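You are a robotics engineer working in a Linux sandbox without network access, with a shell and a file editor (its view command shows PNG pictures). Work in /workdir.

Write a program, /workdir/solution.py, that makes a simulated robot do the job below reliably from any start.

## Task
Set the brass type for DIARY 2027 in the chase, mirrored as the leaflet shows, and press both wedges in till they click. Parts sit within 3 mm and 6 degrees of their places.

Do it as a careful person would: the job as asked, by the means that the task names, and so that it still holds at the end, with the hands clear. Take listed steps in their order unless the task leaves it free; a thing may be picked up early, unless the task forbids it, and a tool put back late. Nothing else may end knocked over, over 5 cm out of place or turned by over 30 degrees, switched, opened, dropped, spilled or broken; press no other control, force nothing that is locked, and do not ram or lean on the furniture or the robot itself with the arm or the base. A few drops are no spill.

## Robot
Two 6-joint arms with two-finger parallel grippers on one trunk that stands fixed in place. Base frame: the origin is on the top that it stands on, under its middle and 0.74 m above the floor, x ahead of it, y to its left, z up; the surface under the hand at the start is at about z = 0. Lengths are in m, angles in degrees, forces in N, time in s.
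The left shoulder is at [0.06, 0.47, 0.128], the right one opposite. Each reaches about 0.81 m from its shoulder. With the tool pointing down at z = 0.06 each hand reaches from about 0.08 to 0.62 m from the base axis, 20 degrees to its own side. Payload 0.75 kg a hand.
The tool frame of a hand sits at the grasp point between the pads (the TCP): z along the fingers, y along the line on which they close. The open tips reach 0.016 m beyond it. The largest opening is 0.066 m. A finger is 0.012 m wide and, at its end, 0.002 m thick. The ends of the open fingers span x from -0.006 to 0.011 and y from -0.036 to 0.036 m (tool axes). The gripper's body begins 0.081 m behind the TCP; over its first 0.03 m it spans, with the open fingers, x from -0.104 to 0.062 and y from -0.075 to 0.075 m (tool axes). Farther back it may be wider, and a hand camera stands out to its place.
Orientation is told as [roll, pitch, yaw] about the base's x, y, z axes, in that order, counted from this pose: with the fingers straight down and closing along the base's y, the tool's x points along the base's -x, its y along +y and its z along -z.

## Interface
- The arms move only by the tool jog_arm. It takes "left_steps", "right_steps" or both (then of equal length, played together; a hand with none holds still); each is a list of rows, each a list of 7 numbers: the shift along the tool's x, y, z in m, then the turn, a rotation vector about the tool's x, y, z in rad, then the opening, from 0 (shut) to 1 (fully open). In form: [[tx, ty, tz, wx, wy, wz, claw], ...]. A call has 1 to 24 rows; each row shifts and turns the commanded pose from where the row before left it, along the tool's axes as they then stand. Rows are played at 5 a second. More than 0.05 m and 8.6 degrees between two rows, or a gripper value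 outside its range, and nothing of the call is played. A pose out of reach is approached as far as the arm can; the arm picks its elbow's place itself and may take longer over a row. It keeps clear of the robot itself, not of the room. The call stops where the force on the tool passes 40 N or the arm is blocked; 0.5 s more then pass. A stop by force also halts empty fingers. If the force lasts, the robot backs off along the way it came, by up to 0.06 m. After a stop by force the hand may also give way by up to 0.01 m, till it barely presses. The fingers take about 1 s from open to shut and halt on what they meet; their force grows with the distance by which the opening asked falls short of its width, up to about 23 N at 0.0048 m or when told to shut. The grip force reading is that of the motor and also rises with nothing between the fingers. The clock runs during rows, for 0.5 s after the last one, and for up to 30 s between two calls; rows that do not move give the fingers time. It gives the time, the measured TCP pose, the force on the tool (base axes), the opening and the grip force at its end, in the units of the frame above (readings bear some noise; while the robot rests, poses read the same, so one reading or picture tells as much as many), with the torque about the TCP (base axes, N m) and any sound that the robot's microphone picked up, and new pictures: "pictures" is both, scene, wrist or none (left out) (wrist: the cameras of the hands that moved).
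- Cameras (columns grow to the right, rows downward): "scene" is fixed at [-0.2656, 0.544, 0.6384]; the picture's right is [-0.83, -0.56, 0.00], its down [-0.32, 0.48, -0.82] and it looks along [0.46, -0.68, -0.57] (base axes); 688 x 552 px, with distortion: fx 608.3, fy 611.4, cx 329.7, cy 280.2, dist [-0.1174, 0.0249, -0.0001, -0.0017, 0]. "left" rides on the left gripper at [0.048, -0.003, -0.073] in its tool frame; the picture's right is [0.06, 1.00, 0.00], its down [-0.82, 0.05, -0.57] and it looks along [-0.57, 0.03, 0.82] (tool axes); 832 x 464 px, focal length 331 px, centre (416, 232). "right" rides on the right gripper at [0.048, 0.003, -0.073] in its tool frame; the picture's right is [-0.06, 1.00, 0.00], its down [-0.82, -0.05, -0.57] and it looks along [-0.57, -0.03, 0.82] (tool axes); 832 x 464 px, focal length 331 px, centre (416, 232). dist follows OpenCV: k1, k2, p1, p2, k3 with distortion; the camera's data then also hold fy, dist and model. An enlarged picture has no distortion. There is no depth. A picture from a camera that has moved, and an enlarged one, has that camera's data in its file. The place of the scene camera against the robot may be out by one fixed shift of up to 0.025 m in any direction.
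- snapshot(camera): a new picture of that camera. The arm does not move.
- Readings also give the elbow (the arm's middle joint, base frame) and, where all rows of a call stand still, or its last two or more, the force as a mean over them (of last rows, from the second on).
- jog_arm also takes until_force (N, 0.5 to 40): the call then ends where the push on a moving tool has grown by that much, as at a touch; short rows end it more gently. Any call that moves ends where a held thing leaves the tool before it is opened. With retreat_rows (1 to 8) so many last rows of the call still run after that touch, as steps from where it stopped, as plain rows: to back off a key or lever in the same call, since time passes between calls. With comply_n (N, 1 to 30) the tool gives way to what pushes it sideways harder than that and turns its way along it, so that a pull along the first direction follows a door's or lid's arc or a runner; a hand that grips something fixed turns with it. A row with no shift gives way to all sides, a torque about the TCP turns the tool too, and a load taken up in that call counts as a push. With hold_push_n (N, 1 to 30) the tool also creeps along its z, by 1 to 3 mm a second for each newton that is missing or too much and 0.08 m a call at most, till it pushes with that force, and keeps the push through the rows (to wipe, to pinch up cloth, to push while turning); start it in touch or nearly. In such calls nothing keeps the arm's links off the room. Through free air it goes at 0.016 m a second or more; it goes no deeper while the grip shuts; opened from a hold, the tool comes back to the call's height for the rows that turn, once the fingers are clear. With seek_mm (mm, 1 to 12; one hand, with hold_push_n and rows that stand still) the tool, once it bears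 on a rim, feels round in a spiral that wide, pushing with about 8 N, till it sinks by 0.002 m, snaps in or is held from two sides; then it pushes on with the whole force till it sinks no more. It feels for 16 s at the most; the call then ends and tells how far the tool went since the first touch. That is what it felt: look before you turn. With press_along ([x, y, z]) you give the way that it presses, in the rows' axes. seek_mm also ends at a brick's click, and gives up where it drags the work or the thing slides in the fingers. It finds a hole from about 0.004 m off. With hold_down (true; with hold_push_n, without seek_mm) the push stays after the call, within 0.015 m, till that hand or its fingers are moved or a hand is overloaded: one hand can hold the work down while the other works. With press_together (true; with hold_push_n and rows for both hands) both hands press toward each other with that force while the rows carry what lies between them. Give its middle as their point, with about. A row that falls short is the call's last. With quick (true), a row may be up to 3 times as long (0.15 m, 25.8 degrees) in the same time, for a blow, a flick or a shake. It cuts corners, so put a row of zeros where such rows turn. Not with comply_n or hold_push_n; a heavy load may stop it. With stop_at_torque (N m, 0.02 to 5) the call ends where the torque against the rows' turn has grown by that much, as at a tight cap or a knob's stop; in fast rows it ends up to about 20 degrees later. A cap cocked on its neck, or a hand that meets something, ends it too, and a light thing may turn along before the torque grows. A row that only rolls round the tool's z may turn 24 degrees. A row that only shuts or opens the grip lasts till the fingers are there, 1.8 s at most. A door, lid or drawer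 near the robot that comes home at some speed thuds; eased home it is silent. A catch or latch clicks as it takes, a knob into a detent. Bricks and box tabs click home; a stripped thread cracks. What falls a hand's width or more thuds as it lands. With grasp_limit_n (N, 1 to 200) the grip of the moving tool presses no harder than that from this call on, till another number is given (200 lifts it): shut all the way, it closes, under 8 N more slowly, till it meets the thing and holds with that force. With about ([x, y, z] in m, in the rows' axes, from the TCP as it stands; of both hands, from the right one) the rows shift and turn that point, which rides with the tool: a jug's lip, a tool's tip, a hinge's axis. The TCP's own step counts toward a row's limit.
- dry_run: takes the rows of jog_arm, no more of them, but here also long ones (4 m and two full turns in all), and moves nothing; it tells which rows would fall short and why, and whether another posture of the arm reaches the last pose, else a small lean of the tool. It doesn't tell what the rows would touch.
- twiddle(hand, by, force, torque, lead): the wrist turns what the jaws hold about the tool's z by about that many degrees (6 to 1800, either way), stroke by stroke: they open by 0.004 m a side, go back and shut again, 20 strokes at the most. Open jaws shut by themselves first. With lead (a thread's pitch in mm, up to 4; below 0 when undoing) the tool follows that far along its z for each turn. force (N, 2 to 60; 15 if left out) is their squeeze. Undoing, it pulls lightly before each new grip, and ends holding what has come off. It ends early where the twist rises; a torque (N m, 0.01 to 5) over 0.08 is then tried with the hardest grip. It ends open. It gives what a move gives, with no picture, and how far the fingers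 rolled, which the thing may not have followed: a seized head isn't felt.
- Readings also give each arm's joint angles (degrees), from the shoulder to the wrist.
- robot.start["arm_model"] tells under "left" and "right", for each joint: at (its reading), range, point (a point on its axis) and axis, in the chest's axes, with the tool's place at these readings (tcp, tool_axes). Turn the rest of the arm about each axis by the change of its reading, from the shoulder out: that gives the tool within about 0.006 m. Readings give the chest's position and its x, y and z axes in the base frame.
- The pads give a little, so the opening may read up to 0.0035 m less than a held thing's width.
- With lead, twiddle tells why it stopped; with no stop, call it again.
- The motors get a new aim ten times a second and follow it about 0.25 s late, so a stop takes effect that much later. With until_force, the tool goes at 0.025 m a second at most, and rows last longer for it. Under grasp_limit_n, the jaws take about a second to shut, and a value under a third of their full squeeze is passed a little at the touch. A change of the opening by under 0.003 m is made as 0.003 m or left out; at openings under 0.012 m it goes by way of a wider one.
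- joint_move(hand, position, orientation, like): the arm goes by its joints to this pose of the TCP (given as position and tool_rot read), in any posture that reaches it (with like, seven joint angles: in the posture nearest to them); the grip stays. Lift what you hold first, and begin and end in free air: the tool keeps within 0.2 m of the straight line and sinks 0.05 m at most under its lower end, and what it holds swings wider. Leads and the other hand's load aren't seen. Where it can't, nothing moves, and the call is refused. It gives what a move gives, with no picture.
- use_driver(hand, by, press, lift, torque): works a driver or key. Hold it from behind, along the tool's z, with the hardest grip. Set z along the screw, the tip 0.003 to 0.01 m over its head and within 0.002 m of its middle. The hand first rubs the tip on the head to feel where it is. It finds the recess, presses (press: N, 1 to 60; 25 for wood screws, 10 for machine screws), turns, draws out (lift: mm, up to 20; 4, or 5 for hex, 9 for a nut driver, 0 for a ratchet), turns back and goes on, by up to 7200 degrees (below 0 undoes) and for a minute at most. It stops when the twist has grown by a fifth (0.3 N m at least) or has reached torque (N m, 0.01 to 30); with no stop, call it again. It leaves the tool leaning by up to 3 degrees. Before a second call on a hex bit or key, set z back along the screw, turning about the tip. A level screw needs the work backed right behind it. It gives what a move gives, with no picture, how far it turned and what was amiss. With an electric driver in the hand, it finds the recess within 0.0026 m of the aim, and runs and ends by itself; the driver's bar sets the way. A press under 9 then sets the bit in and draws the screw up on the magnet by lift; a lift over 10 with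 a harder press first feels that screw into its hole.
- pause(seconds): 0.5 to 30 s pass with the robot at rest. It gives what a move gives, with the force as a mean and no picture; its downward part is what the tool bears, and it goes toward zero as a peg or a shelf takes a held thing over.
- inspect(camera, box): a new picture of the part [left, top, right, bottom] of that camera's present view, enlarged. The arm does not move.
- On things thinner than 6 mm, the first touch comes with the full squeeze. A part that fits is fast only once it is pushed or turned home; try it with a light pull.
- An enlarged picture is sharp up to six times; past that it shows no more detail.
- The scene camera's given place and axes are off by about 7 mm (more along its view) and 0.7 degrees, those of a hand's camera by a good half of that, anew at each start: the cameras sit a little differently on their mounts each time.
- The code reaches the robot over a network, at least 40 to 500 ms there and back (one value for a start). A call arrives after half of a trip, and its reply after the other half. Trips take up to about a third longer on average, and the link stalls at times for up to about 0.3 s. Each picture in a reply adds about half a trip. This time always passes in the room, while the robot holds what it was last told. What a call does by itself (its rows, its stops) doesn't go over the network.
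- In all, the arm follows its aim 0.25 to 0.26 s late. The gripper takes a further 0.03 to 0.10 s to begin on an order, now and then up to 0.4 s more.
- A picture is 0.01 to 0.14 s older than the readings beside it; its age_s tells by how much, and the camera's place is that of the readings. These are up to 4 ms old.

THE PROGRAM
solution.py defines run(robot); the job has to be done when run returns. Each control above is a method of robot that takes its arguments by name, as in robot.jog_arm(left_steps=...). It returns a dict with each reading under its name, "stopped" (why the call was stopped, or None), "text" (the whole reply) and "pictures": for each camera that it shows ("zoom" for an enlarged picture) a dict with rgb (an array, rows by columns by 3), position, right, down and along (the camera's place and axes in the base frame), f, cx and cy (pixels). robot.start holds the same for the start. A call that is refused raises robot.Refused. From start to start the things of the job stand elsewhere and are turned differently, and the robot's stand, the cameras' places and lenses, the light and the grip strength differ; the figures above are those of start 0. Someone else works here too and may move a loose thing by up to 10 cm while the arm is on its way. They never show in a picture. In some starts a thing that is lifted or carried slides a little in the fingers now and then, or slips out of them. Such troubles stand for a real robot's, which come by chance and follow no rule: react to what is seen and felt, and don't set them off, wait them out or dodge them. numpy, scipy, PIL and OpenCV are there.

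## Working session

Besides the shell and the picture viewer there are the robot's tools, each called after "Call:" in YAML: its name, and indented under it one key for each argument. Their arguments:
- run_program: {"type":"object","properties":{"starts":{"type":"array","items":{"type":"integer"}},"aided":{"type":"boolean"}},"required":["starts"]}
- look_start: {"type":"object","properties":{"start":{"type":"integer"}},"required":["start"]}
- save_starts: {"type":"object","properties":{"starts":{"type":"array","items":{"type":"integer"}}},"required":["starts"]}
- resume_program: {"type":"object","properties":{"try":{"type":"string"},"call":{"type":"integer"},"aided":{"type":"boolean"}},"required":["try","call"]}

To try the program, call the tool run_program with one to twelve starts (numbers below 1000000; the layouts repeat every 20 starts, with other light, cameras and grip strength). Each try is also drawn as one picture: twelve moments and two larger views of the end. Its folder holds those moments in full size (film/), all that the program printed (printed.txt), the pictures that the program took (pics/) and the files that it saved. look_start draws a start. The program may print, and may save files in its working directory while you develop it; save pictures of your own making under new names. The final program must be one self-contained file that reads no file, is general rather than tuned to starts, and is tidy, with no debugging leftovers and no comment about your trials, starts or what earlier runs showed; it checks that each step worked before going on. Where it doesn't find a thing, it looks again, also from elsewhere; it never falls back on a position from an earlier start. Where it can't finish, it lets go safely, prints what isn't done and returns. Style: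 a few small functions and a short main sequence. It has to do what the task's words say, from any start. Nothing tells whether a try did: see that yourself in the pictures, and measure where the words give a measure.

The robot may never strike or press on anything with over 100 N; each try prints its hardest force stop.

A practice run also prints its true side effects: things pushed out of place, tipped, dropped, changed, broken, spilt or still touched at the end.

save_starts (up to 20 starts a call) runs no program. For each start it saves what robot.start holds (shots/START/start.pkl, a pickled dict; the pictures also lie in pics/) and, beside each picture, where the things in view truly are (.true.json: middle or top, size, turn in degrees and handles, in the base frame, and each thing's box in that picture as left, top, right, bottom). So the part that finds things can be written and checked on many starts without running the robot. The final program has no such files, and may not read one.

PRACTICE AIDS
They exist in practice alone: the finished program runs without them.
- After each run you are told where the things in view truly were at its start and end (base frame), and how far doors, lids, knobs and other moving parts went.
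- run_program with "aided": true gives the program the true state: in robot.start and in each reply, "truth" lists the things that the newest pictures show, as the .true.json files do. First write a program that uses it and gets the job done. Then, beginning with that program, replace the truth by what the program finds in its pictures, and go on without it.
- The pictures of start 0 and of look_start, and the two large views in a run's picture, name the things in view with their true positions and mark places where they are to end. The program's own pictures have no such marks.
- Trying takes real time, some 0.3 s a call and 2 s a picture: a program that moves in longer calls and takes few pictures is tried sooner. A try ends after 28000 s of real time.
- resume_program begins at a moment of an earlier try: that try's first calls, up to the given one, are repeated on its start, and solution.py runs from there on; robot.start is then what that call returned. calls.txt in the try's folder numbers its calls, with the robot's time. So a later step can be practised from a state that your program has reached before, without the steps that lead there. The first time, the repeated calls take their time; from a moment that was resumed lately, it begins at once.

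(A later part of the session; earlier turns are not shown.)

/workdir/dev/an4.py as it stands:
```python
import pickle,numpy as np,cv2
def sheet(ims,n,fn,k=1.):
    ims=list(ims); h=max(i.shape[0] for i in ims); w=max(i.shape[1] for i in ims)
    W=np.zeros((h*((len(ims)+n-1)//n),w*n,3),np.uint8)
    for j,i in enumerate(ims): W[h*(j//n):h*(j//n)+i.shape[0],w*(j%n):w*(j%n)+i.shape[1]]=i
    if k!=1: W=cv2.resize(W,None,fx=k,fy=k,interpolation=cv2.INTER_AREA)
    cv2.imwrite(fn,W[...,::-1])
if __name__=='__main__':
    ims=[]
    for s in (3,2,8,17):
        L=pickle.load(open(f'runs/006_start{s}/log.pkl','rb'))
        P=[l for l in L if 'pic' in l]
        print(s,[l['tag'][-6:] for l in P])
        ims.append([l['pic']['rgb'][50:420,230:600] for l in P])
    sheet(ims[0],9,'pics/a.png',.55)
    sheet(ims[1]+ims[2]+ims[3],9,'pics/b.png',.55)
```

```bash
cd /workdir && sed -n 1420,1960p solution.py
```

```text
        if cost + 1 >= best[0]:
            break
        here = prices(bench, name, place, blocks, np.isfinite(taking) | (here + onward < (here + onward).min() + 25))
        side, k = np.unravel_index(np.argmin(taking + here), here.shape)
        if total(place, here) < best[0]:
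            best = total(place, here), Move(bench.arms[side], grips[k], play, seat=None, stop=place)
    return best[1] if best[0] < np.inf else None


# ---------------------------------------------------------------- taking pieces and putting them down

AHEAD = (416, 135)


def carried(arm):
    return arm.grip() @ arm.in_hand


def holding(arm):
    """Tells whether the fingers stand as far apart as the held piece is wide."""
    return abs(arm.width + MM - span(arm.held.name, inverse(arm.in_hand))) < 3.5 * MM


def see_held(bench, arm, view):
    """Measures how the held piece sits between the fingers; a slide is believed only where it fits clearly better."""
    def fit(reach, along, about):
        axes = np.kron(np.eye(2), arm.mount[:3, :3])
        prior = axes.T @ np.diag(1 / np.array([along, 0.4 * MM, along, DEG, about, DEG]) ** 2) @ axes
        return fit_shape(view, SHAPES[arm.held.name], inverse(arm.mount) @ arm.in_hand, reach, prior, boxes, 100)

    boxes = surroundings(bench, view, piece_at(arm.held.name, carried(arm), 0))
    steady, slid = fit(2.5 * MM, 0.7 * MM, 0.6 * DEG), fit(9 * MM, 4 * MM, 10 * DEG)
    best = slid if slid.score > 1.15 * steady.score else steady
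    if best.score < 0.22 or not holding(arm):
        raise Trouble(f"the {arm.held.name} is not seen between the fingers")
    arm.in_hand = arm.mount @ best.pose


def come_down_on(bench, arm, piece, grip, play):
    """Takes a last look at a piece and brings the fingers round it, opened wider than it by some play."""
    arm.open(span(piece.name, grip) + play)
    bench.travel(arm, arm.solve(piece.pose @ grip @ shift(z=-HOVER)))
    view = close_up(arm, piece.pose[:3, 3])
    found = polish(bench, view, piece, surroundings(bench, view, piece))
    moved, turned = gap_between(piece.pose, found.pose)
    if not believable(found) or moved > 8 * MM or turned > 12 * DEG:
        raise Trouble(f"the {piece.name} does not lie as it did")
    piece.pose = found.pose
    arm.settle(piece.pose @ grip @ shift(z=-18 * MM), 2 * MM)
    arm.settle(piece.pose @ grip)


def pick(bench, arm, piece, grip, play):
    come_down_on(bench, arm, piece, grip, play)
    in_hand = pose(inverse(grip)[:3, :3], apply(inverse(arm.grip()), piece.pose[:3, 3]) * [1, 0, 1])
    arm.open(0)
    arm.held, arm.in_hand = piece, in_hand
    bench.loose = [other for other in bench.loose if other is not piece]
    squeeze = span(piece.name, grip) - arm.width
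    if not holding(arm):
        bench.loose.append(let_go(arm))
        raise Trouble(f"the fingers did not close on the {piece.name}")
    if piece.name != "quad":
        bench.squeezes.append(squeeze)
    elif abs(squeeze - np.median(bench.squeezes) - 0.35 * MM) > 0.6 * MM:
        bench.loose.append(let_go(arm))
        piece.pose, piece.known = piece.pose @ turn(Z, 90 * DEG), abs(squeeze) < 2.5 * MM and abs(grip[2, 1]) < 0.5
        raise Trouble("the quad's width shows that it lies the other way round")
    arm.slide(shift(z=HOVER) @ arm.grip())
    see_held(bench, arm, arm.look(2, AHEAD))


def let_go(arm):
    """Opens the fingers and backs off; gives the piece, with the pose in which it was left."""
    piece, piece.pose = arm.held, carried(arm)
    arm.held = None
    arm.open(max(arm.width + MM, span(piece.name, inverse(arm.in_hand))) + PLAY)
    arm.slide(arm.grip() @ shift(z=-HOVER))
    return piece


def put_down(bench, arm, place):
    bench.travel(arm, arm.solve(shift(z=HOVER) @ place @ inverse(arm.in_hand)))
    with contextlib.suppress(Trouble):
        see_held(bench, arm, arm.look(2, AHEAD))
    arm.settle(shift(z=8 * MM) @ place @ inverse(arm.in_hand), 2 * MM)
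    arm.slide(shift(z=-0.5 * MM) @ place @ inverse(arm.in_hand), 2 * MM, free=False)
    bench.loose.append(let_go(arm))


# ---------------------------------------------------------------- setting pieces in the chase

TILT, ASIDE, DIPPED = 9 * DEG, 4 * MM, 9.7 * MM


def see_chase(bench, arm, view, unsure):
    """Measures from close by where the chase lies; tells whether enough of it was seen."""
    blocks = bench.pieces() + ([block(carried(arm), SHAPES[arm.held.name].half)] if arm.held else [])
    fit = fit_shape(view, SHAPES["chase"], inverse(view.camera) @ level(bench.chase), 2 * unsure + MM,
                    doubt(view, unsure, 0.8 * MM, 0.3 * DEG, unsure / 0.07), occluders(view, blocks), 80)
    seen = fit.score > 0.15 and fit.seen > 9
    if seen:
        bench.chase = view.camera @ fit.pose
    return seen


def sight(bench, arm, zoom=2, unsure=0.7 * MM):
    view = arm.look(zoom, AHEAD)
    see_held(bench, arm, view)
    return see_chase(bench, arm, view, unsure)


def misplacement(bench, arm, place):
    """How far the held piece is from a pose in the chase's frame."""
    return step_between(place, inverse(bench.chase) @ carried(arm))


def cocked(place, side, aside, height, tilt=TILT):
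    """A pose over a place in a slot, with the piece's edge on one side raised and the piece shifted that way."""
    foot = shift(*place[:2, 3], SLOT_FLOOR)
    return shift(0, side * aside, height) @ foot @ turn(X, side * tilt) @ inverse(foot) @ place


def grip_for(bench, arm, place):
    """The grip's pose that puts the held piece at a pose in the chase's frame."""
    grip = bench.chase @ place @ inverse(arm.in_hand)
    if leeway(arm.solve(grip)) < -1 * DEG:
        raise Trouble(f"the {arm.held.name} has turned too far in the fingers")
    return grip


def easier_side(bench, arm, seat):
    def cost(side):
        grip = bench.chase @ cocked(seat, side, ASIDE, POISED) @ inverse(arm.in_hand)
        return effort(arm, grip[None])[0] + hazard(arm, grip, arm.width, bench.blocks()), -arm.spare(arm.solve(grip))

    return min((1, -1), key=cost)


def vantage(bench, arm, place):
    """Joint angles, high over a pose in the chase's frame, from which the camera sees the chase past the fingers."""
    offsets = np.array(list(itertools.product(range(-60, 61, 30), (-30, 0, 30), [48]))) * MM
    grips = np.array([shift(*offset) for offset in offsets]) @ place @ inverse(arm.in_hand)
    joints = arm.solve(bench.chase @ grips)
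    barred = (arm.spare(joints) < 0) | (clearance(arm, joints, bench.blocks()) < 5 * MM)
    return joints[np.argmin(blindness(arm, grips) + 10 * norm(offsets[:, :2], axis=1) + 10 * barred)]


def line_up(bench, arm, place):
    """Brings the held piece, by sight, to just above the rim over a pose in the chase's frame."""
    bench.travel(arm, vantage(bench, arm, place))
    seen = sight(bench, arm, 1.6, 3 * MM)
    arm.settle(grip_for(bench, arm, shift(z=30 * MM) @ place), 2 * MM)
    if not (sight(bench, arm, 2, 1 * MM if seen else 3 * MM) or seen):
        raise Trouble("the chase is not where it was")
    for _ in range(3):
        arm.settle(grip_for(bench, arm, shift(z=POISED) @ place))
        sight(bench, arm)
        error = misplacement(bench, arm, shift(z=POISED) @ place)
        if np.all(np.abs(error) < [1.5 * MM, 1.5 * MM, 2 * MM, 1.5 * DEG, 1.5 * DEG, 1.2 * DEG]):
            break


def lower(bench, arm, place, side, height):
    """Dips the piece's low edge into the slot, moves it up to the wall, and rights it on the way down."""
    def move(*where):
        arm.slide(grip_for(bench, arm, cocked(place, side, *where)), 1.5 * MM, free=False)
        return misplacement(bench, arm, place)[2]

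    for deeper in (0, 1.5 * MM, 3 * MM):
        if move(ASIDE, DIPPED - deeper) < DIPPED + 0.6 * MM:
            break
    for beyond in (2 * MM, 3 * MM, 4 * MM):
        move(-beyond, DIPPED)
        reached = move(-0.7 * MM, 5 * MM, 0.7 * TILT)
        if not 7.3 * MM < reached < 10.3 * MM:
            break
    if reached > 7.3 * MM:
        return False
    move(0, height, 0)
    sight(bench, arm)
    error = misplacement(bench, arm, shift(z=height) @ place)
    return error[2] < 3 * MM + height and abs(error[1]) < 2.5 * MM and norm(error[3:]) < 12 * DEG


def slide_home(bench, arm, seat):
    for beyond in np.array([1, 2.5, 4]) * MM:
        arm.slide(grip_for(bench, arm, shift(beyond, 0, 0.7 * MM) @ seat), 1.5 * MM, free=False)
        if misplacement(bench, arm, seat)[0] > -0.6 * MM:
            break


def insert(bench, arm, seat, room):
    """Lowers the held piece a little short of its seat, elsewhere at each attempt, and slides it home."""
    wedge, side = arm.held.name == "wedge", easier_side(bench, arm, seat)
    arm.held.earlier_clicks = bench.clicks()
    for gap in np.array([1, 2, 0]) * MM if wedge else room + np.array([4, 6.5, 3]) * MM:
        line_up(bench, arm, cocked(shift(-gap) @ seat, side, ASIDE, 0))
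        if lower(bench, arm, shift(-gap) @ seat, side, 3 * MM if wedge else 1 * MM):
            break
        arm.slide(shift(z=HOVER) @ arm.grip(), free=False)
    else:
        raise Trouble(f"the {arm.held.name} does not go into its slot")
    if not wedge:
        slide_home(bench, arm, seat)
    piece = let_go(arm)
    bench.loose.append(piece)
    confirm(bench, arm, piece, seat)


def seated(bench, view, piece, seat):
    """Measures a piece that was just set; gives how far it stands short of its seat, or None if it isn't in it.

    The I is narrower than the fingers, so it may stand further off until the next type pushes it home.
    """
    before = bench.chase
    see_chase(bench, view.arm, view, 2 * MM)
    place = bench.chase @ inverse(before) @ piece.pose
    boxes = surroundings(bench, view, piece)
    found = max((polish(bench, view, piece_at(piece.name, guess, 0), boxes, 3)
                 for guess in (bench.chase @ seat, place, place @ turn(Z, np.pi))), key=lambda fit: fit.evidence)
    piece.pose = found.pose
    error = min((step_between(seat @ twin, inverse(bench.chase) @ found.pose) for twin in SHAPES[piece.name].twins), key=norm)
    piece.known = found.merit > 0.3
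    allowed = np.array([7 if piece.name == "I" else 4, 4, 4]) * MM
    if piece.known and np.all(np.abs(error[:3]) < allowed) and norm(error[3:]) < 10 * DEG:
        return max(-error[0], 0)


def confirm(bench, arm, piece, seat):
    """Counts a piece as placed once it is seen in its seat, if need be from a second viewpoint."""
    short = seated(bench, arm.look(1.8, AHEAD), piece, seat)
    if short is None:
        spot = (bench.chase @ seat)[:3, 3]
        short = seated(bench, close_up(approach(bench, spot) or arm, spot, 0.2), piece, seat)
    if short is None:
        bench.dropped.add(piece.name)
        bench.shaken = set(LINES)
        raise Trouble(f"the {piece.name} does not sit in its place")
    for other in bench.row(seat[1, 3]):
        pushed = max(other.short - short, 0)
        other.pose, other.short = shift(pushed) @ other.pose, other.short - pushed
    piece.pose, piece.short = shift(-short) @ seat, short
    bench.loose = [other for other in bench.loose if other is not piece]
    bench.placed.append(piece)
    bench.tackled.clear()


def poise(bench, spot, stroke=0.0):
    """Brings shut fingers, by sight, over a spot in the chase's frame; gives the arm and the grip's pose at that spot."""
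    grips = np.array([shift(*spot) @ turn(Z, yaw * DEG) @ turn(X, roll * DEG) @ turn(Y, pitch * DEG) @ pose(DOWN)
                      for yaw in range(0, 360, 15) for roll in (-8, 0, 8) for pitch in (-16, -8, 0, 8, 16)])
    costs = np.array([np.maximum(effort(arm, bench.chase @ grips), effort(arm, bench.chase @ shift(stroke) @ grips))
                      + blindness(arm, grips) for arm in bench.arms])
    side, k = np.unravel_index(costs.argmin(), costs.shape)
    arm = bench.arms[side]
    arm.open(0)
    for height in (HOVER, 12 * MM):
        bench.travel(arm, arm.solve(shift(z=height) @ bench.chase @ grips[k]))
        if not see_chase(bench, arm, arm.look(1.6, AHEAD), 2 * MM):
            raise Trouble("the chase is not where it was")
    arm.settle(shift(z=7 * MM) @ bench.chase @ grips[k])
    return arm, bench.chase @ grips[k]


def close_line(bench, line):
    """Pushes the pieces of a line together again, with shut fingers that come in over the rim."""
    last = bench.row(line)[-1]
    start = np.array([-SLOT_END - 12 * MM, line, RIM + 3.5 * MM])
    arm, grip = poise(bench, start, last.pose[0, 3] - start[0])
    path = np.array([shift(*bench.chase[:3, 0] * x) for x in np.arange(0, 2 * SLOT_END, MM)]) @ grip
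    touch = np.argmax(hand_clearance(path, 0, [block(bench.chase @ last.pose, SHAPES[last.name].half)]) < -MM)
    arm.settle(grip)
    arm.slide(path[touch], 3 * MM, free=False)
    left_over = gap_between(arm.grip(), path[touch])[0]
    arm.slide(shift(z=HOVER) @ path[touch - 10], free=False)
    arm.open(FULL_OPENING)
    if left_over > 7 * MM:
        raise Trouble("the line does not close up")


def lock(bench):
    """Presses the wedge that was set last down with shut fingers, harder and harder till it clicks."""
    wedge = bench.placed[-1]
    if bench.clicks() > wedge.earlier_clicks:
        return
    arm, grip = poise(bench, wedge.pose[:3, 3] + Z * SHAPES["wedge"].half[2])
    arm.slide(shift(z=1.5 * MM) @ grip, 2 * MM, free=False)
    for force in range(4, 45, 4):
        grip[2, 3] = arm.grip()[2, 3]
        arm.push(grip, -force * Z)
        if bench.clicks() > wedge.earlier_clicks or norm(arm.force) > 34:
            break
    arm.push(grip, 0.1 * Z)
    arm.slide(shift(z=HOVER) @ grip, free=False)
    if bench.clicks() == wedge.earlier_clicks:
        raise Trouble("a wedge did not click")


# ---------------------------------------------------------------- pieces that have fallen on the chase

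PLAN = np.stack(np.meshgrid(np.arange(-78, 78), np.arange(-56, 56), 33), -1)[:, :, 0] * MM


def as_set(bench, view):
    """Masks of where a picture should show the set faces, the tops of their types, their brass, and red."""
    faces, tops, brass, red = np.zeros((4,) + view.free.shape, np.float32)
    to_camera = inverse(view.camera) @ bench.chase
    view.fill(red, apply(to_camera, rectangle(-33, 33, 34, 50, 20) * MM), 1)
    for piece in bench.placed:
        shape = SHAPES[piece.name]
        place = fit_shape(view, shape, to_camera @ piece.pose, 5 * MM, doubt(view, 2 * MM, 0.5 * MM, 0.5 * DEG, 2 * DEG)).pose
        body = apply(place, corners(-shape.half - 2 * MM, shape.half + 2 * MM))
        if piece.name == "wedge":
            view.fill(red, body, 1)
        if piece.name in FACES:
            view.fill(brass, body, 1)
            view.fill(tops, apply(place, corners(-shape.half, shape.half)[1::2]), 1)
            rings = [apply(place, np.insert(points, 2, 11.5, axis=1) * MM) for points in shape.rings]
            cv2.fillPoly(faces, [np.int32(16 * view.pixel(points)) for points in rings], 1, shift=4)
    return faces, tops, brass, red


def oddness(bench, view):
    """High where a picture of the chase shows brass or red that isn't set, or other faces than were set."""
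    faces, tops, brass, red = as_set(bench, view)
    shine = view.brass * view.smooth[..., 1]
    lit = np.clip(2 * shine / (np.percentile(np.r_[shine[faces * view.free > 0], 0], 70) + 1) - 0.7, 0, 1)
    unlike = 2.5 * np.abs(cv2.GaussianBlur(lit - faces, (0, 0), view.f / view.camera[2, 3] * MM))
    return np.float32((np.where(tops, unlike, view.brass * (1 - brass)) + view.red * (1 - red)) * view.free)


def odd_spot(bench, target):
    """Looks at a part of the chase; gives the middle of what does not belong on it, or None."""
    view = (approach(bench, target) or bench.busy).look(1.6)
    if not see_chase(bench, view.arm, view, 2 * MM):
        raise Trouble("the chase is not where it was")
    pixels = view.pixel(apply(inverse(view.camera) @ bench.chase, PLAN))
    odd = cv2.GaussianBlur(sample(oddness(bench, view), pixels), (0, 0), 6)
    if odd.max() > 0.35:
        near = norm(PLAN - PLAN.reshape(-1, 3)[odd.argmax()], axis=2) < 22 * MM
        pixel = pixels[near & (odd > 0.5 * odd.max())].mean(0)
        return view.on_plane(pixel, bench.floor(view.on_plane(pixel, 40 * MM)) + 14 * MM)


def plain_grip(bench, arms, points, blocks):
    """The arm, grip and opening, at the lowest handy one of some points, whose fingers are free till they are shut."""
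    axes = [turn(Z, heading(bench.chase) + yaw * DEG) @ turn(Y, pitch * DEG) @ pose(DOWN)
            for yaw in range(0, 360, 30) for pitch in range(-30, 31, 15)]
    grips = np.array([shift(*point) @ one for point in points for one in axes])
    best = np.inf, None
    for arm, opening in itertools.product(arms, (54 * MM, 40 * MM)):
        for grip, cost in zip(grips, effort(arm, grips) + grips[:, 2, 3] / (3 * MM) - opening / (15 * MM)):
            if cost < best[0]:
                cost += max(hazard(arm, grip, opening * part, blocks) for part in (0, 0.5, 1))
                best = min(best, (cost, (arm, grip, opening)), key=lambda option: option[0])
    if not best[1]:
        raise Trouble("no hand can take a piece from where it lies")
    return best[1]


def fish_out(bench, piece):
    """Pinches a piece that lies askew or hemmed in and lets it go on the open table; tells whether it got one."""
    blocks = bench.blocks(piece)
    arm, grip, opening = plain_grip(bench, bench.arms, [(*piece.pose[:2, 3], z * MM) for z in (4, 14, 24, 30, 37)], blocks)
    _, release, _ = plain_grip(bench, [arm], [spot + 14 * MM * Z for spot in free_spots(bench, piece)], blocks)
    arm.open(opening)
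    bench.travel(arm, arm.solve(grip @ shift(z=-HOVER)))
    arm.settle(grip @ shift(z=-22 * MM), 2 * MM)
    arm.slide(grip, 3 * MM, free=False)
    arm.open(0)
    arm.slide(shift(z=HOVER) @ grip)
    caught = arm.width > 5 * MM
    if caught:
        bench.loose = [other for other in bench.loose if other is not piece]
        piece.pose = shift(*release[:3, 3])
        arm.held, arm.in_hand = piece, inverse(release) @ piece.pose
        put_down(bench, arm, piece.pose)
    arm.open(FULL_OPENING)
    return caught


def clear_chase(bench, name):
    """Takes a dropped piece off the chase for as long as one is seen there."""
    for x in (30 * MM, -30 * MM):
        for _ in range(3):
            spot = odd_spot(bench, apply(bench.chase, [x, 0, RIM]))
            spot = None if spot is None else odd_spot(bench, spot)
            if spot is None:
                break
            piece = piece_at(name, shift(*spot), 2)
            bench.loose = [other for other in bench.loose if other.name not in (name, "brass") or not together(other, piece)]
            if any(together(other, piece) for other in bench.loose):
                break
            bench.loose = [other for other in bench.loose if not bench.on_chase(other.pose[:3, 3])] + [piece]
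            if not fish_out(bench, piece):
                break


# ---------------------------------------------------------------- the job

def candidates(bench, name, tried):
    """The loose pieces that may be the one named, the likeliest first."""
    named = sorted((piece for piece in bench.loose if piece.name == name), key=lambda piece: -piece.merit)
    unread = [piece for piece in bench.loose if piece.name == "brass" and name in FACES]
    return [piece for piece in named + unread if not any(together(piece, other) for other in tried)]


def find(bench, name):
    """Gives a loose piece of this name, just measured; looks round again for one that is not where it was."""
    for piece in bench.loose:
        if piece.known and piece.name == name:
            piece.known = False
            return piece
    if name in bench.dropped:
        clear_chase(bench, name)
    tried = []
    for pattern in (None, dict(across=(0.27,)), dict(distance=0.33, across=(0.12, 0.42))):
        if pattern:
            survey(bench, name == "quad", **pattern)
        while candidates(bench, name, tried):
            guess = candidates(bench, name, tried)[0]
            arm = approach(bench, guess.pose[:3, 3])
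            if arm:
                view = arm.look(1.6)
                take_stock(bench, [view])
                if name == "quad":
                    home_in(bench, view, guess)
            for piece in candidates(bench, name, tried):
                if arm and together(piece, guess) and examine(bench, arm, piece, name):
                    bench.loose = [other for other in bench.loose if other is piece or not other.name == name == "quad"]
                    return piece
            tried.append(guess)
            bench.loose = [piece for piece in bench.loose if piece is not guess or name != "quad"]
    raise Trouble(f"the {name} can't be found")


def look_round(bench):
    """Lists what lies on the table; the grey quad is hard to tell from afar, so it is made sure of at once."""
    survey(bench)
    with contextlib.suppress(Trouble):
        find(bench, "quad")


def next_seat(bench, name, line):
    """Where a piece belongs, in the chase's frame, and how far its neighbour stands short of its own seat."""
    half, row = SHAPES[name].half, bench.row(line)
    end = SLOT_END - sum(2 * SHAPES[piece.name].half[0] for piece in row)
    x = 0.3 * MM - SLOT_END + half[0] if name == "wedge" else end - half[0]
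    return shift(x, line, SLOT_FLOOR + half[2]), row[-1].short if row else 0


def keeps_failing(bench, piece):
    """Counts the attempts at a piece in one pose; at every third it had better be moved first."""
    earlier = sum(together(piece, other) and alike(piece.name, piece.pose, other.pose) for other in bench.tackled)
    bench.tackled.append(piece_at(piece.name, piece.pose, 0))
    return earlier % 3 == 2


def set_piece(bench, name, line):
    """Brings a piece to its seat, by way of the table where no one grip serves for both."""
    seat, room = next_seat(bench, name, line)
    for regrasp_cost in (2.7, 5, 8, 12):
        piece = find(bench, name)
        move = plan(bench, piece, seat, PLAY, regrasp_cost) or plan(bench, piece, seat, PLAY / 2, regrasp_cost)
        if not move or keeps_failing(bench, piece):
            fish_out(bench, piece)
            continue
        if line in bench.shaken and not bench.on_chase(piece.pose[:3, 3]):
            bench.shaken.remove(line)
            if bench.row(line):
                close_line(bench, line)
        pick(bench, move.arm, piece, move.grip, move.play)
        if move.seat is not None:
            return insert(bench, move.arm, move.seat, room)
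        put_down(bench, move.arm, move.stop)
    raise Trouble(f"no grip brings the {name} to its seat")


def free_hand(bench):
    """Lifts the working hand clear and puts back what it holds, or notes where that has fallen."""
    arm = bench.busy
    if not arm.synced:
        arm.sync()
    spot = arm.grip()[:3, 3]
    if spot[2] < 60 * MM:
        arm.slide(shift(z=HOVER) @ arm.grip(), free=False)
    if arm.held and norm(spot - bench.chase[:3, 3]) < 0.16:
        bench.shaken = set(LINES)
    if arm.held and holding(arm):
        put_down(bench, arm, arm.held.pose)
    elif arm.held:
        bench.loose.append(piece_at(arm.held.name, shift(*spot[:2], bench.floor(spot) + 12 * MM), 2))
        bench.dropped.add(arm.held.name)
        arm.held = None
    arm.open(FULL_OPENING)


def find_chase_again(bench, arm):
    view = bench.chase is not None and overview(bench, arm, bench.chase[:3, 3], 0.3)
    if not (view and see_chase(bench, arm, view, 3 * MM)):
        view, fit = first_sighting(bench, arm)
        bench.chase = level(view.camera @ fit.pose)


def persist(bench, step, *details):
    """Does a step; after a trouble it frees the hand, finds the chase again and starts the step afresh."""
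    for attempt in range(7):
        try:
            if attempt and bench.busy:
                free_hand(bench)
                find_chase_again(bench, bench.busy)
            return step(bench, *details)
        except (Trouble, ValueError) as trouble:
            print("Trouble:", trouble)
    raise Trouble("the same step went wrong too often")


def withdraw(bench):
    with contextlib.suppress(Trouble):
        free_hand(bench)
    with contextlib.suppress(Trouble):
        bench.park(bench.busy)


def run(robot):
    bench = Bench(robot)
    todo = [("find the chase", calibrate), ("look round the table", look_round)]
    todo += [(f"set the {name}", set_piece, name, line) for line, names in LINES.items() for name in names]
    for which, line in zip(("upper", "lower"), LINES):
        todo += [(f"set the {which} wedge", set_piece, "wedge", line), (f"press the {which} wedge", lock)]
    try:
        while todo:
            persist(bench, *todo[0][1:])
            todo.pop(0)
    except Trouble:
        print("Not done:", ", ".join(step[0] for step in todo))
    if bench.busy:
        withdraw(bench)
```

```bash
cd /workdir && ls runs | tail -5 && ls runs/027* | head -30; cat dev/t49.py; cat dev/load.py | head -40
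```

```text
027_start85
027_start87
027_start88
027_start92
027_start93
runs/027_start76:
calls.txt
film
film.png
log.pkl
notes.txt
pics
printed.txt
solution.py

runs/027_start77:
calls.txt
film
film.png
log.pkl
notes.txt
pics
printed.txt
solution.py

runs/027_start78:
calls.txt
film
film.png
log.pkl
notes.txt
pics
printed.txt
solution.py

exec(open('/workdir/dev/load.py').read())
L=rawlog(sys.argv[1]); lo,hi=map(int,sys.argv[2:4]); M=L[-1]['moves']
for p,m in zip(M,M[1:]):
    if lo<=m['pic']<=hi: print(m['pic'],m['chain'][2][:8].ljust(8),np.round(apply(inverse(L[m['pic']-1]['chase']),m['grip'][:3,3])*1e3,1),np.round(m['force']),'dq',np.round(np.degrees(m['joints']-p['joints']),1),'dc',np.round(np.degrees(m['command']-p['command']),1),'lag',np.round(np.degrees(m['joints']-m['command']),1))
print(np.round(np.degrees(m['joints'])))
import glob,pickle,sys,time
import warnings; warnings.filterwarnings('ignore',message='Gimbal')
for f in sorted(glob.glob('/workdir/parts/*.py')):
    exec(compile(open(f).read(),f,'exec'))
sys.path[:0]=['/workdir/dev','/workdir']
from an4 import sheet
np.set_printoptions(suppress=True,linewidth=200)
def camread(p):
    u,_,vt=np.linalg.svd(np.c_[p['right'],p['down'],p['along']]); return pose(u@vt,p['position'])
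def overlay(v,shape,T,im=None,col=(0,255,0),k=2,boxes=()):
    if im is None: im=cv2.resize(v.rgb,None,fx=k,fy=k,interpolation=cv2.INTER_CUBIC)
    P,t,c,w=visible_edges(v,shape,T,boxes)
    a=(v.pixel(P)-.3*t+.5)*k-.5; b=(v.pixel(P)+.3*t+.5)*k-.5
    for p,q in zip(a,b): cv2.line(im,tuple(np.int32(p*16).tolist()),tuple(np.int32(q*16).tolist()),col,1,cv2.LINE_AA,4)
    return im
def loadlog(fn):
    L=pickle.load(open(fn,'rb'))
    for l in L:
        if 'pic' in l and l['pic']['rgb'].ndim<3: l['pic']['rgb']=cv2.imdecode(l['pic']['rgb'],1)
    return L
class FakeRobot:
    def __init__(s,k): s.start=pickle.load(open(f'/workdir/shots/{k%20}/start.pkl','rb'))
def views_of(L,arms):
    V=[]
    for l in L:
        if 'pic' not in l: continue
        a=arms[l['h']]; v=View(l['pic'],np.eye(4)); v.arm,v.joints,v.width,v.tag,v.l=a,l['joints'],l['width'],l['tag'],l; v.number=len(V); a.orient(v); V.append(v)
    return V
U=np.repeat([1e3,1/DEG],3)
def show(T): return np.round(np.r_[T[:3,3]*1e3,Rotation.from_matrix(T[:3,:3]).as_euler('xyz',degrees=True)],1)
def bench_of(run):
    k=int(run.rsplit('start',1)[1]); L=loadlog(run+'/log.pkl'); b=Bench(FakeRobot(k)); arms={a.name:a for a in b.arms}
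    for l in L:
        if 'pic' in l: a=arms[l['h']]; a.mount,a.offsets,a.tip=l['mount'],l['offsets'],l['tip']
    b.chase=L[-1].get('chase'); return b,views_of(L,arms),L[-1]
NAMES={'nought':'0','two':'2','seven':'7','six':'6','quad':'quad','wedge':'wedge'}
def short(t):
    w=t['name'].split()[-1]; return NAMES.get(w,w.upper() if len(w)==1 else None)
def note(*a): print(*a)
ROWS=(("D","I","A","R","Y","wedge"),("2","0","2","7","quad","wedge"))
```

```bash
cd /workdir && cat runs/027_start85/printed.txt | head -20; grep -n -i "wedge" runs/027_start85/notes.txt | head -60; wc -l runs/027_start85/calls.txt; grep -n "note(" parts/*.py
```

```text
Trouble: the wedge does not go into its slot
placed 12 clicks [2, 0]
224:   examine wedge 143 [21.8  9.   8.4  4.4  3.6] [0.5  0.32 0.31 0.28 0.25] [ 485.6 -160.     5.4    0.1   89.2   69.6]
225:wedge right [ 485.6 -160.     5.4    0.1   89.2   69.6] stop [ 0.    0.01 -1.  ] 1080
230:   examine wedge 148 [24.1  9.2  8.4  3.8  3.7] [0.54 0.32 0.31 0.26 0.26] [461.7  51.1   6.2 -46.6  89.8 178.5]
231:wedge right [461.7  51.1   6.2 -46.6  89.8 178.5] seat [ 0.45  0.46 -0.77] 1134
265:TROUBLE the wedge does not go into its slot 815 1223
268:   examine wedge 163 [23.4 13.6  9.7  4.2  2.5] [0.53 0.38 0.33 0.26 0.24] [462.2  52.1   6.7 -99.4  89.8 125.1]
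272:wedge right [462.2  52.1   6.7 -99.4  89.8 125.1] seat [ 0.46  0.45 -0.77] 1268
323:   placed 178 wedge 0.67 [-0.1  0.3  0.8  0.  -0.1  1.4]
329:   examine wedge 182 [16.7  3.7  2.6  2.2  2.1] [0.46 0.25 0.24 0.23 0.23] [201.3  17.6   5.7 -54.7  90.  -24.5]
333:wedge left [201.3  17.6   5.7 -54.7  90.  -24.5] seat [-0.56 -0.32 -0.77] 1469
351:   placed 191 wedge 0.56 [ 0.5 -0.1  0.6 -0.2  0.2 -0.7]
705 runs/027_start85/calls.txt
parts/64_pieces.py:99:            note("   stayed", view.number, piece.name, round(found.merit, 2))
parts/70_bench.py:158:    note("calibrated", np.round(errors, 1))
parts/72_examine.py:125:        note("   examine", name, views[-1].number, np.round(totals, 1), np.round([r.merit for r in rivals],2), show(rivals[0].pose))
parts/85_handle.py:27:    note("   held", view.number, round(steady.score, 2), round(slid.score, 2), round(best.seen), np.round(step_between(arm.in_hand, arm.mount @ best.pose) * U, 1), arm.width)
parts/85_handle.py:39:    note("   hover", view.number, round(found.merit, 2), np.round(step_between(piece.pose, found.pose) * U, 1))
parts/85_handle.py:54:    note("   gripped", arm.width, np.round(step_between(inverse(grip), in_hand) * U, 1))
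parts/85_handle.py:97:    note("   chase", view.number, round(fit.score, 2), round(fit.seen), np.round(step_between(bench.chase, view.camera @ fit.pose) * U, 2))
parts/85_handle.py:157:        note("   error", np.round(error * U, 2))
parts/85_handle.py:166:        note("   lower", side, np.round(np.array(where[:2]) * 1e3, 1), np.round(step_between(place, inverse(bench.chase) @ carried(arm)) * U, 1), arm.force)
parts/85_handle.py:188:        note("   home", np.round(misplacement(bench, arm, seat) * U, 1), arm.force)
parts/85_handle.py:224:    note("   placed", view.number, piece.name, round(found.merit, 2), np.round(error * U, 1))
parts/85_handle.py:277:    note("   closed", line, touch, np.round(step_between(path[touch], arm.grip()) * U, 1), arm.force)
parts/85_handle.py:294:        note("   press", force, show(inverse(bench.chase) @ arm.grip()), arm.force, arm.clicks)
parts/87_fallen.py:43:    note("   odd", view.number, round(float(odd.max()), 2))
parts/87_fallen.py:76:    note("   fished", piece.name, show(inverse(bench.chase) @ grip), opening, arm.width, np.round(step_between(grip, arm.grip()) * U, 1))
parts/90_main.py:76:        note(name, move.arm.name, show(piece.pose), "stop" if move.seat is None else "seat", np.round((piece.pose @ move.grip)[:3, 2], 2), round(move.arm.reply["time_s"]))
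parts/90_main.py:119:            note("TROUBLE", trouble, round(bench.arms[0].reply["time_s"]), round(bench.arms[1].reply["time_s"]))
```

```bash
cd /workdir && sed -n 225,352p runs/027_start85/notes.txt | cut -c1-150; awk 'NR>=505 && NR<=560' runs/027_start85/calls.txt | cut -c1-110
```

```text
wedge right [ 485.6 -160.     5.4    0.1   89.2   69.6] stop [ 0.    0.01 -1.  ] 1080
   hover 144 0.52 [ 0.   0.1  0.3 -0.3  0.1  0. ]
   gripped 0.0238 [ 0.7 -0.  -1.5  0.   0.   0. ]
   held 145 0.49 0.5 52 [-0.6 -0.1  0.2 -0.   0.6 -0.1] 0.0238
   held 146 0.48 0.47 52 [ 0.  -0.   0.   0.  -0.1  0. ] 0.0238
   examine wedge 148 [24.1  9.2  8.4  3.8  3.7] [0.54 0.32 0.31 0.26 0.26] [461.7  51.1   6.2 -46.6  89.8 178.5]
wedge right [461.7  51.1   6.2 -46.6  89.8 178.5] seat [ 0.45  0.46 -0.77] 1134
   hover 149 0.58 [ 1.   0.5  0.5  0.5 -0.2  0.1]
   gripped 0.0238 [-0.  -0.   0.6  0.  -0.  -0. ]
   held 150 0.49 0.59 35 [ 1.3 -0.1 -1.1 -0.   0.8  0.1] 0.0238
   held 151 0.55 0.57 35 [-0.2 -0.   0.4  0.2 -0.5 -0.1] 0.0238
   chase 151 0.29 39 [-0.15  0.74 -0.21 -0.05  0.26  0.09]
   held 152 0.64 0.65 35 [-0.1  0.  -0.  -0.1 -0.2  0. ] 0.0238
   chase 152 0.0 0 [ 0.    0.    0.07  0.03 -0.05  0.  ]
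   held 153 0.65 0.66 35 [ 0.   0.  -0.  -0.1 -0.  -0. ] 0.0238
   chase 153 0.33 14 [-0.3  -0.04  0.19  0.05 -0.05  0.11]
   error [-0.98 -0.01  0.26  0.22  0.17  0.17]
   lower -1 [4.  9.7] [ 0.2 -1.7 10.  -9.   0.3  0.1] [0.42 0.56 0.97]
   lower -1 [-2.   9.7] [-0.5  3.8 11.2 -9.1  0.3  0.3] [-2.97 -3.16  0.65]
   lower -1 [-0.7  5. ] [-1.1  3.4 10.4 -6.1  0.7  0.2] [3.34 3.47 0.79]
   held 154 0.59 0.59 35 [-0.1 -0.   0.2  0.2 -0.  -0.1] 0.0238
   chase 154 0.28 37 [ 0.09  0.31 -0.56 -0.07  0.06 -0.13]
   held 155 0.66 0.66 34 [ 0.   0.1 -0.1 -0.2 -0.  -0. ] 0.0238
   chase 155 0.19 8 [-0.14 -0.25  0.34  0.04 -0.08  0.15]
   held 156 0.67 0.68 34 [ 0.   0.  -0.  -0.2  0.  -0.1] 0.0238
   chase 156 0.24 14 [-0.07 -0.11  0.59  0.08 -0.05  0.01]
   error [-0.39 -0.35  0.07  0.26  0.18 -0.03]
   lower -1 [4.  9.7] [-0.9 -1.2 10.2 -9.2  0.   0.2] [-2.44 -2.48  0.92]
   lower -1 [-2.   9.7] [-0.8  3.5 10.7 -8.9  0.   0.3] [-3.16 -2.93  0.78]
   lower -1 [-0.7  5. ] [-1.9  3.5 10.6 -6.1  0.5 -0.2] [2.21 1.66 1.06]
   held 157 0.6 0.59 35 [-0.  -0.   0.1 -0.  -0.  -0.2] 0.0238
   chase 157 0.27 37 [ 0.16 -0.22 -0.56 -0.08  0.02  0.04]
   held 158 0.67 0.68 35 [ 0.   0.  -0.1 -0.1 -0.   0.1] 0.0238
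   chase 158 0.0 9 [-0.17 -0.37  0.22  0.03 -0.06  0.13]
   held 159 0.67 0.67 35 [ 0.   0.  -0.  -0.1  0.  -0.1] 0.0238
   chase 159 0.23 16 [-0.22  0.01  0.54  0.07 -0.01  0.01]
   error [-0.09 -0.1  -0.42  0.03 -0.19  0.05]
   lower -1 [4.  9.7] [-0.7 -2.3 10.1 -8.9  0.2  0. ] [0.63 0.37 1.18]
   lower -1 [-2.   9.7] [-0.9  3.5 10.5 -9.   0.1 -0.1] [-3.15 -3.6   0.79]
   lower -1 [-0.7  5. ] [-1.6  3.6 10.5 -5.9  0.7 -0.3] [3.67 3.35 0.76]
TROUBLE the wedge does not go into its slot 815 1223
   held 160 0.57 0.6 35 [ 0.2  0.  -0.3 -0.1  0.5 -0.1] 0.0238
   chase 161 0.36 156 [ 0.37 -0.26 -0.35 -0.06 -0.09 -0.12]
   examine wedge 163 [23.4 13.6  9.7  4.2  2.5] [0.53 0.38 0.33 0.26 0.24] [462.2  52.1   6.7 -99.4  89.8 125.1]
   chase 164 0.39 66 [0.5  0.39 0.51 0.01 0.07 0.25]
   chase 165 0.35 62 [ 0.32 -0.25  0.2  -0.   -0.04  0.03]
   closed 0.023 21 [1.2 1.3 0.9 0.1 0.1 0.1] [-3.55  7.14  0.54]
wedge right [462.2  52.1   6.7 -99.4  89.8 125.1] seat [ 0.46  0.45 -0.77] 1268
   hover 166 0.58 [ 0.9  0.1 -0.2  0.3 -0.1  0.1]
   gripped 0.0238 [ 0.6 -0.  -0.5  0.  -0.  -0. ]
   held 167 0.46 0.56 36 [ 1.6 -0.1 -0.8 -0.3  1.2  0.1] 0.0238
   held 168 0.54 0.55 35 [-0.1 -0.   0.3  0.1 -0.4 -0.1] 0.0238
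   chase 168 0.29 35 [-1.07  0.38 -0.61  0.01  0.12 -0.1 ]
   held 169 0.6 0.6 36 [-0.1 -0.   0.1  0.  -0.3  0.1] 0.0238
   chase 169 0.0 0 [ 0.    0.    0.13  0.04 -0.08  0.  ]
   held 170 0.61 0.61 36 [ 0.  0. -0. -0.  0. -0.] 0.0238
   chase 170 0.25 18 [ 0.04 -0.22  0.14  0.05 -0.06 -0.03]
   error [ 0.74 -0.24 -0.15 -0.24  0.06  0.59]
   lower -1 [4.  9.7] [ 0.4 -1.7 10.6 -8.8 -0.1  0.2] [1.19 0.25 2.2 ]
   lower -1 [4.  8.2] [ 0.  -1.6 10.3 -8.8  0.1  0.2] [ 0.98 -0.21  2.96]
   lower -1 [4.  6.7] [-0.3 -1.2  9.8 -8.7  0.2  0.1] [ 0.76 -0.31  3.74]
   lower -1 [-2.   9.7] [ 0.1  2.7  9.3 -9.  -0.1 -0. ] [-2.87 -3.02  0.67]
   lower -1 [-0.7  5. ] [-0.5  2.   7.8 -6.2  0.3  0. ] [ 2.68  3.21 -0.27]
   lower -1 [-3.   9.7] [-0.6  2.8  9.4 -9.  -0.3  0.3] [-4.28 -3.68  1.  ]
   lower -1 [-0.7  5. ] [-1.1  2.2  7.4 -6.5  0.1  0.1] [2.04 1.41 0.89]
   lower -1 [-4.   9.7] [-1.2  2.9  8.9 -9.1 -0.2  0.2] [-4.77 -3.05  0.64]
   lower -1 [-0.7  5. ] [-0.7  2.2  7.8 -6.2  0.3 -0.1] [ 2.89  3.45 -0.54]
   held 171 0.56 0.56 35 [-0.1 -0.   0.1  0.  -0.1 -0.1] 0.0238
   chase 171 0.31 36 [ 0.23  0.09 -0.46 -0.09 -0.01 -0.09]
   held 172 0.6 0.6 36 [ 0.   0.  -0.1 -0.1 -0.  -0. ] 0.0238
   chase 172 0.16 9 [-0.36  0.01  0.42  0.06 -0.03  0.15]
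   held 173 0.6 0.61 36 [ 0.   0.  -0.  -0.   0.1 -0. ] 0.0238
   chase 173 0.26 15 [-0.27  0.07  0.5   0.07 -0.01  0.01]
   error [-0.45  0.13 -0.44 -0.11  0.08 -0.07]
   lower -1 [4.  9.7] [ 0.1 -2.6 10.4 -8.9  0.1  0.1] [-0.28 -0.9   2.83]
   lower -1 [4.  8.2] [-0.7 -1.5 10.1 -8.8  0.2  0.1] [-2.27 -2.78  1.12]
   lower -1 [-2.   9.7] [ 0.2  3.3 10.4 -8.9 -0.1  0.1] [-3.1  -3.27  0.37]
   lower -1 [-0.7  5. ] [-0.2  2.2  7.4 -6.6  0.   0. ] [ 1.17 -0.87  0.94]
   lower -1 [-3.   9.7] [-1.2  3.1  9.9 -8.9 -0.2  0.3] [-3.95 -3.71  1.49]
   lower -1 [-0.7  5. ] [-1.5  2.7  9.8 -6.4  0.4  0.1] [1.86 0.7  1.56]
   lower -1 [-4.   9.7] [-1.8  4.  11.  -8.7  0.1  0.3] [-3.18 -3.27  0.96]
   lower -1 [-0.7  5. ] [-2.4  2.9 10.5 -5.9  0.7  0.1] [3.78 4.11 0.96]
   held 174 0.53 0.53 36 [-0.   0.   0.1 -0.  -0.1 -0.1] 0.0238
   chase 174 0.29 37 [-0.05 -0.02 -0.47 -0.06  0.01 -0.05]
   held 175 0.61 0.61 36 [ 0.   0.  -0.1 -0.   0.  -0. ] 0.0238
   chase 175 0.17 9 [-0.26  0.01  0.38  0.05 -0.03  0.09]
   held 176 0.6 0.61 36 [ 0.   0.  -0.1 -0.1  0.1 -0. ] 0.0238
   chase 176 0.25 17 [-0.07  0.07  0.52  0.07  0.01 -0.06]
   error [-0.45 -0.48 -0.49  0.11 -0.17  0.05]
   lower -1 [4.  9.7] [-0.2 -3.2 11.2 -8.9  0.   0.3] [-0.47 -0.32  3.01]
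   lower -1 [4.  8.2] [-1.2 -2.6 11.  -9.1  0.4  0.1] [-0.22  0.11  2.91]
   lower -1 [4.  6.7] [-1.3 -2.5 10.9 -8.9  0.6  0.3] [0.51 1.22 4.55]
   lower -1 [-2.   9.7] [-0.5  2.8 10.5 -9.1  0.2  0.3] [-3.22 -3.45  0.6 ]
   lower -1 [-0.7  5. ] [-1.4  1.1  6.8 -6.4  0.4 -0.1] [ 2.95  3.25 -0.37]
   lower -1 [0. 3.] [-1.8  0.1  6.5 -0.1  0.5 -0.3] [3.31 3.97 0.21]
   held 177 0.46 0.5 36 [ 0.   0.  -0.   0.  -0.1 -0. ] 0.0238
   chase 177 0.3 27 [-0.07 -0.39  0.17  0.09  0.01 -0.04]
   chase 178 0.3 52 [ 0.48  0.02 -0.1  -0.1   0.01  0.17]
   placed 178 wedge 0.67 [-0.1  0.3  0.8  0.  -0.1  1.4]
   chase 179 0.42 75 [ 0.58  0.15  0.03 -0.03 -0.19  0.19]
   chase 180 0.36 69 [ 0.07 -0.05  0.19  0.01 -0.06  0.05]
   press 4 [ -47.5   22.9   37.1 -180.    -0.   -45.1] [-0.75 -1.74  7.95] 0
   TEXT 1440 ['heard: snap']
   press 8 [ -47.4   23.1   36.  -180.     0.1  -44.9] [ 1.8  -4.67 11.49] 1
   examine wedge 182 [16.7  3.7  2.6  2.2  2.1] [0.46 0.25 0.24 0.23 0.23] [201.3  17.6   5.7 -54.7  90.  -24.5]
   chase 183 0.31 63 [-0.28  0.08 -0.42 -0.02  0.12 -0.13]
   chase 184 0.29 54 [ 0.24  0.    0.17  0.03 -0.02  0.04]
   closed -0.023 21 [0.1 0.7 0.2 0.  0.1 0.1] [-2.6   6.93  1.35]
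wedge left [201.3  17.6   5.7 -54.7  90.  -24.5] seat [-0.56 -0.32 -0.77] 1469
   hover 185 0.67 [-1.1 -0.4  0.7  0.2 -0.1 -0.1]
   gripped 0.0238 [-0.6 -0.  -0.8  0.  -0.  -0. ]
   held 186 0.55 0.57 36 [-0.3  0.1  0.3  0.  -0.2  0.1] 0.0238
   held 187 0.53 0.53 36 [-0.   0.   0.1 -0.  -0.1 -0. ] 0.0238
   chase 187 0.4 100 [-0.4   0.1   0.01  0.09 -0.09 -0.23]
   held 188 0.58 0.58 36 [-0.   0.   0.   0.1 -0.1 -0.1] 0.0238
   chase 188 0.48 80 [-0.12  0.22  0.04 -0.07 -0.15  0.08]
   held 189 0.58 0.58 36 [-0. -0.  0.  0.  0. -0.] 0.0238
   chase 189 0.47 52 [ 0.37 -0.19 -0.22  0.03 -0.05  0.17]
   error [-0.01 -0.64 -0.32  0.09 -0.1  -0.4 ]
   lower -1 [4.  9.7] [-0.5 -2.8  9.8 -9.1  0.  -0. ] [0.1  0.02 1.14]
   lower -1 [-2.   9.7] [ 0.6  3.  10.1 -9.1 -0.  -0.2] [-3.13  2.66  0.99]
   lower -1 [-0.7  5. ] [-0.3  1.7  5.7 -6.4 -0.1 -0.1] [ 3.03 -2.89 -1.41]
   lower -1 [0. 3.] [ 0.4 -0.2  3.5  0.2 -0.   0.1] [ 2.96 -3.71 -1.44]
   held 190 0.49 0.5 36 [ 0.1  0.  -0.3 -0.1 -0.3  0. ] 0.0238
   chase 190 0.42 45 [ 0.01 -0.17  0.15 -0.03  0.03 -0.18]
   chase 191 0.47 82 [-0.17  0.1   0.38 -0.11  0.15 -0.08]
   placed 191 wedge 0.56 [ 0.5 -0.1  0.6 -0.2  0.2 -0.7]
   chase 192 0.45 99 [ 0.28  0.22 -0.07  0.2   0.1   0.1 ]
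505 1174.2 s jog_arm
506 1176.0 s jog_arm
507 1176.3 s inspect
508 1178.8 s jog_arm
509 1179.2 s inspect
510 1181.2 s jog_arm
511 1181.5 s inspect
512 1183.8 s jog_arm
513 1185.9 s jog_arm
514 1188.1 s jog_arm
515 1190.5 s jog_arm
516 1192.4 s jog_arm
517 1192.7 s inspect
518 1195.2 s jog_arm
519 1195.5 s inspect
520 1197.3 s jog_arm
521 1197.6 s inspect
522 1199.9 s jog_arm
523 1201.9 s jog_arm
524 1204.2 s jog_arm
525 1206.6 s jog_arm
526 1208.7 s jog_arm
527 1209.0 s inspect
528 1211.5 s jog_arm
529 1211.8 s inspect
530 1213.8 s jog_arm
531 1214.2 s inspect
532 1216.5 s jog_arm
533 1218.8 s jog_arm
534 1220.8 s jog_arm
535 1223.2 s jog_arm
536 1227.7 s jog_arm
537 1232.1 s jog_arm
538 1232.5 s inspect
539 1235.1 s jog_arm
540 1237.2 s jog_arm
541 1239.0 s jog_arm
542 1241.4 s jog_arm
543 1243.1 s jog_arm
544 1248.3 s jog_arm
545 1248.8 s inspect
546 1252.5 s jog_arm
547 1252.8 s inspect
548 1253.7 s inspect
549 1258.7 s jog_arm
550 1263.3 s jog_arm
551 1268.0 s jog_arm
552 1272.0 s jog_arm
553 1276.0 s jog_arm
554 1276.4 s inspect
555 1278.2 s jog_arm
556 1278.5 s inspect
557 1280.2 s jog_arm
558 1281.6 s jog_arm
559 1283.0 s jog_arm
560 1284.6 s jog_arm
```

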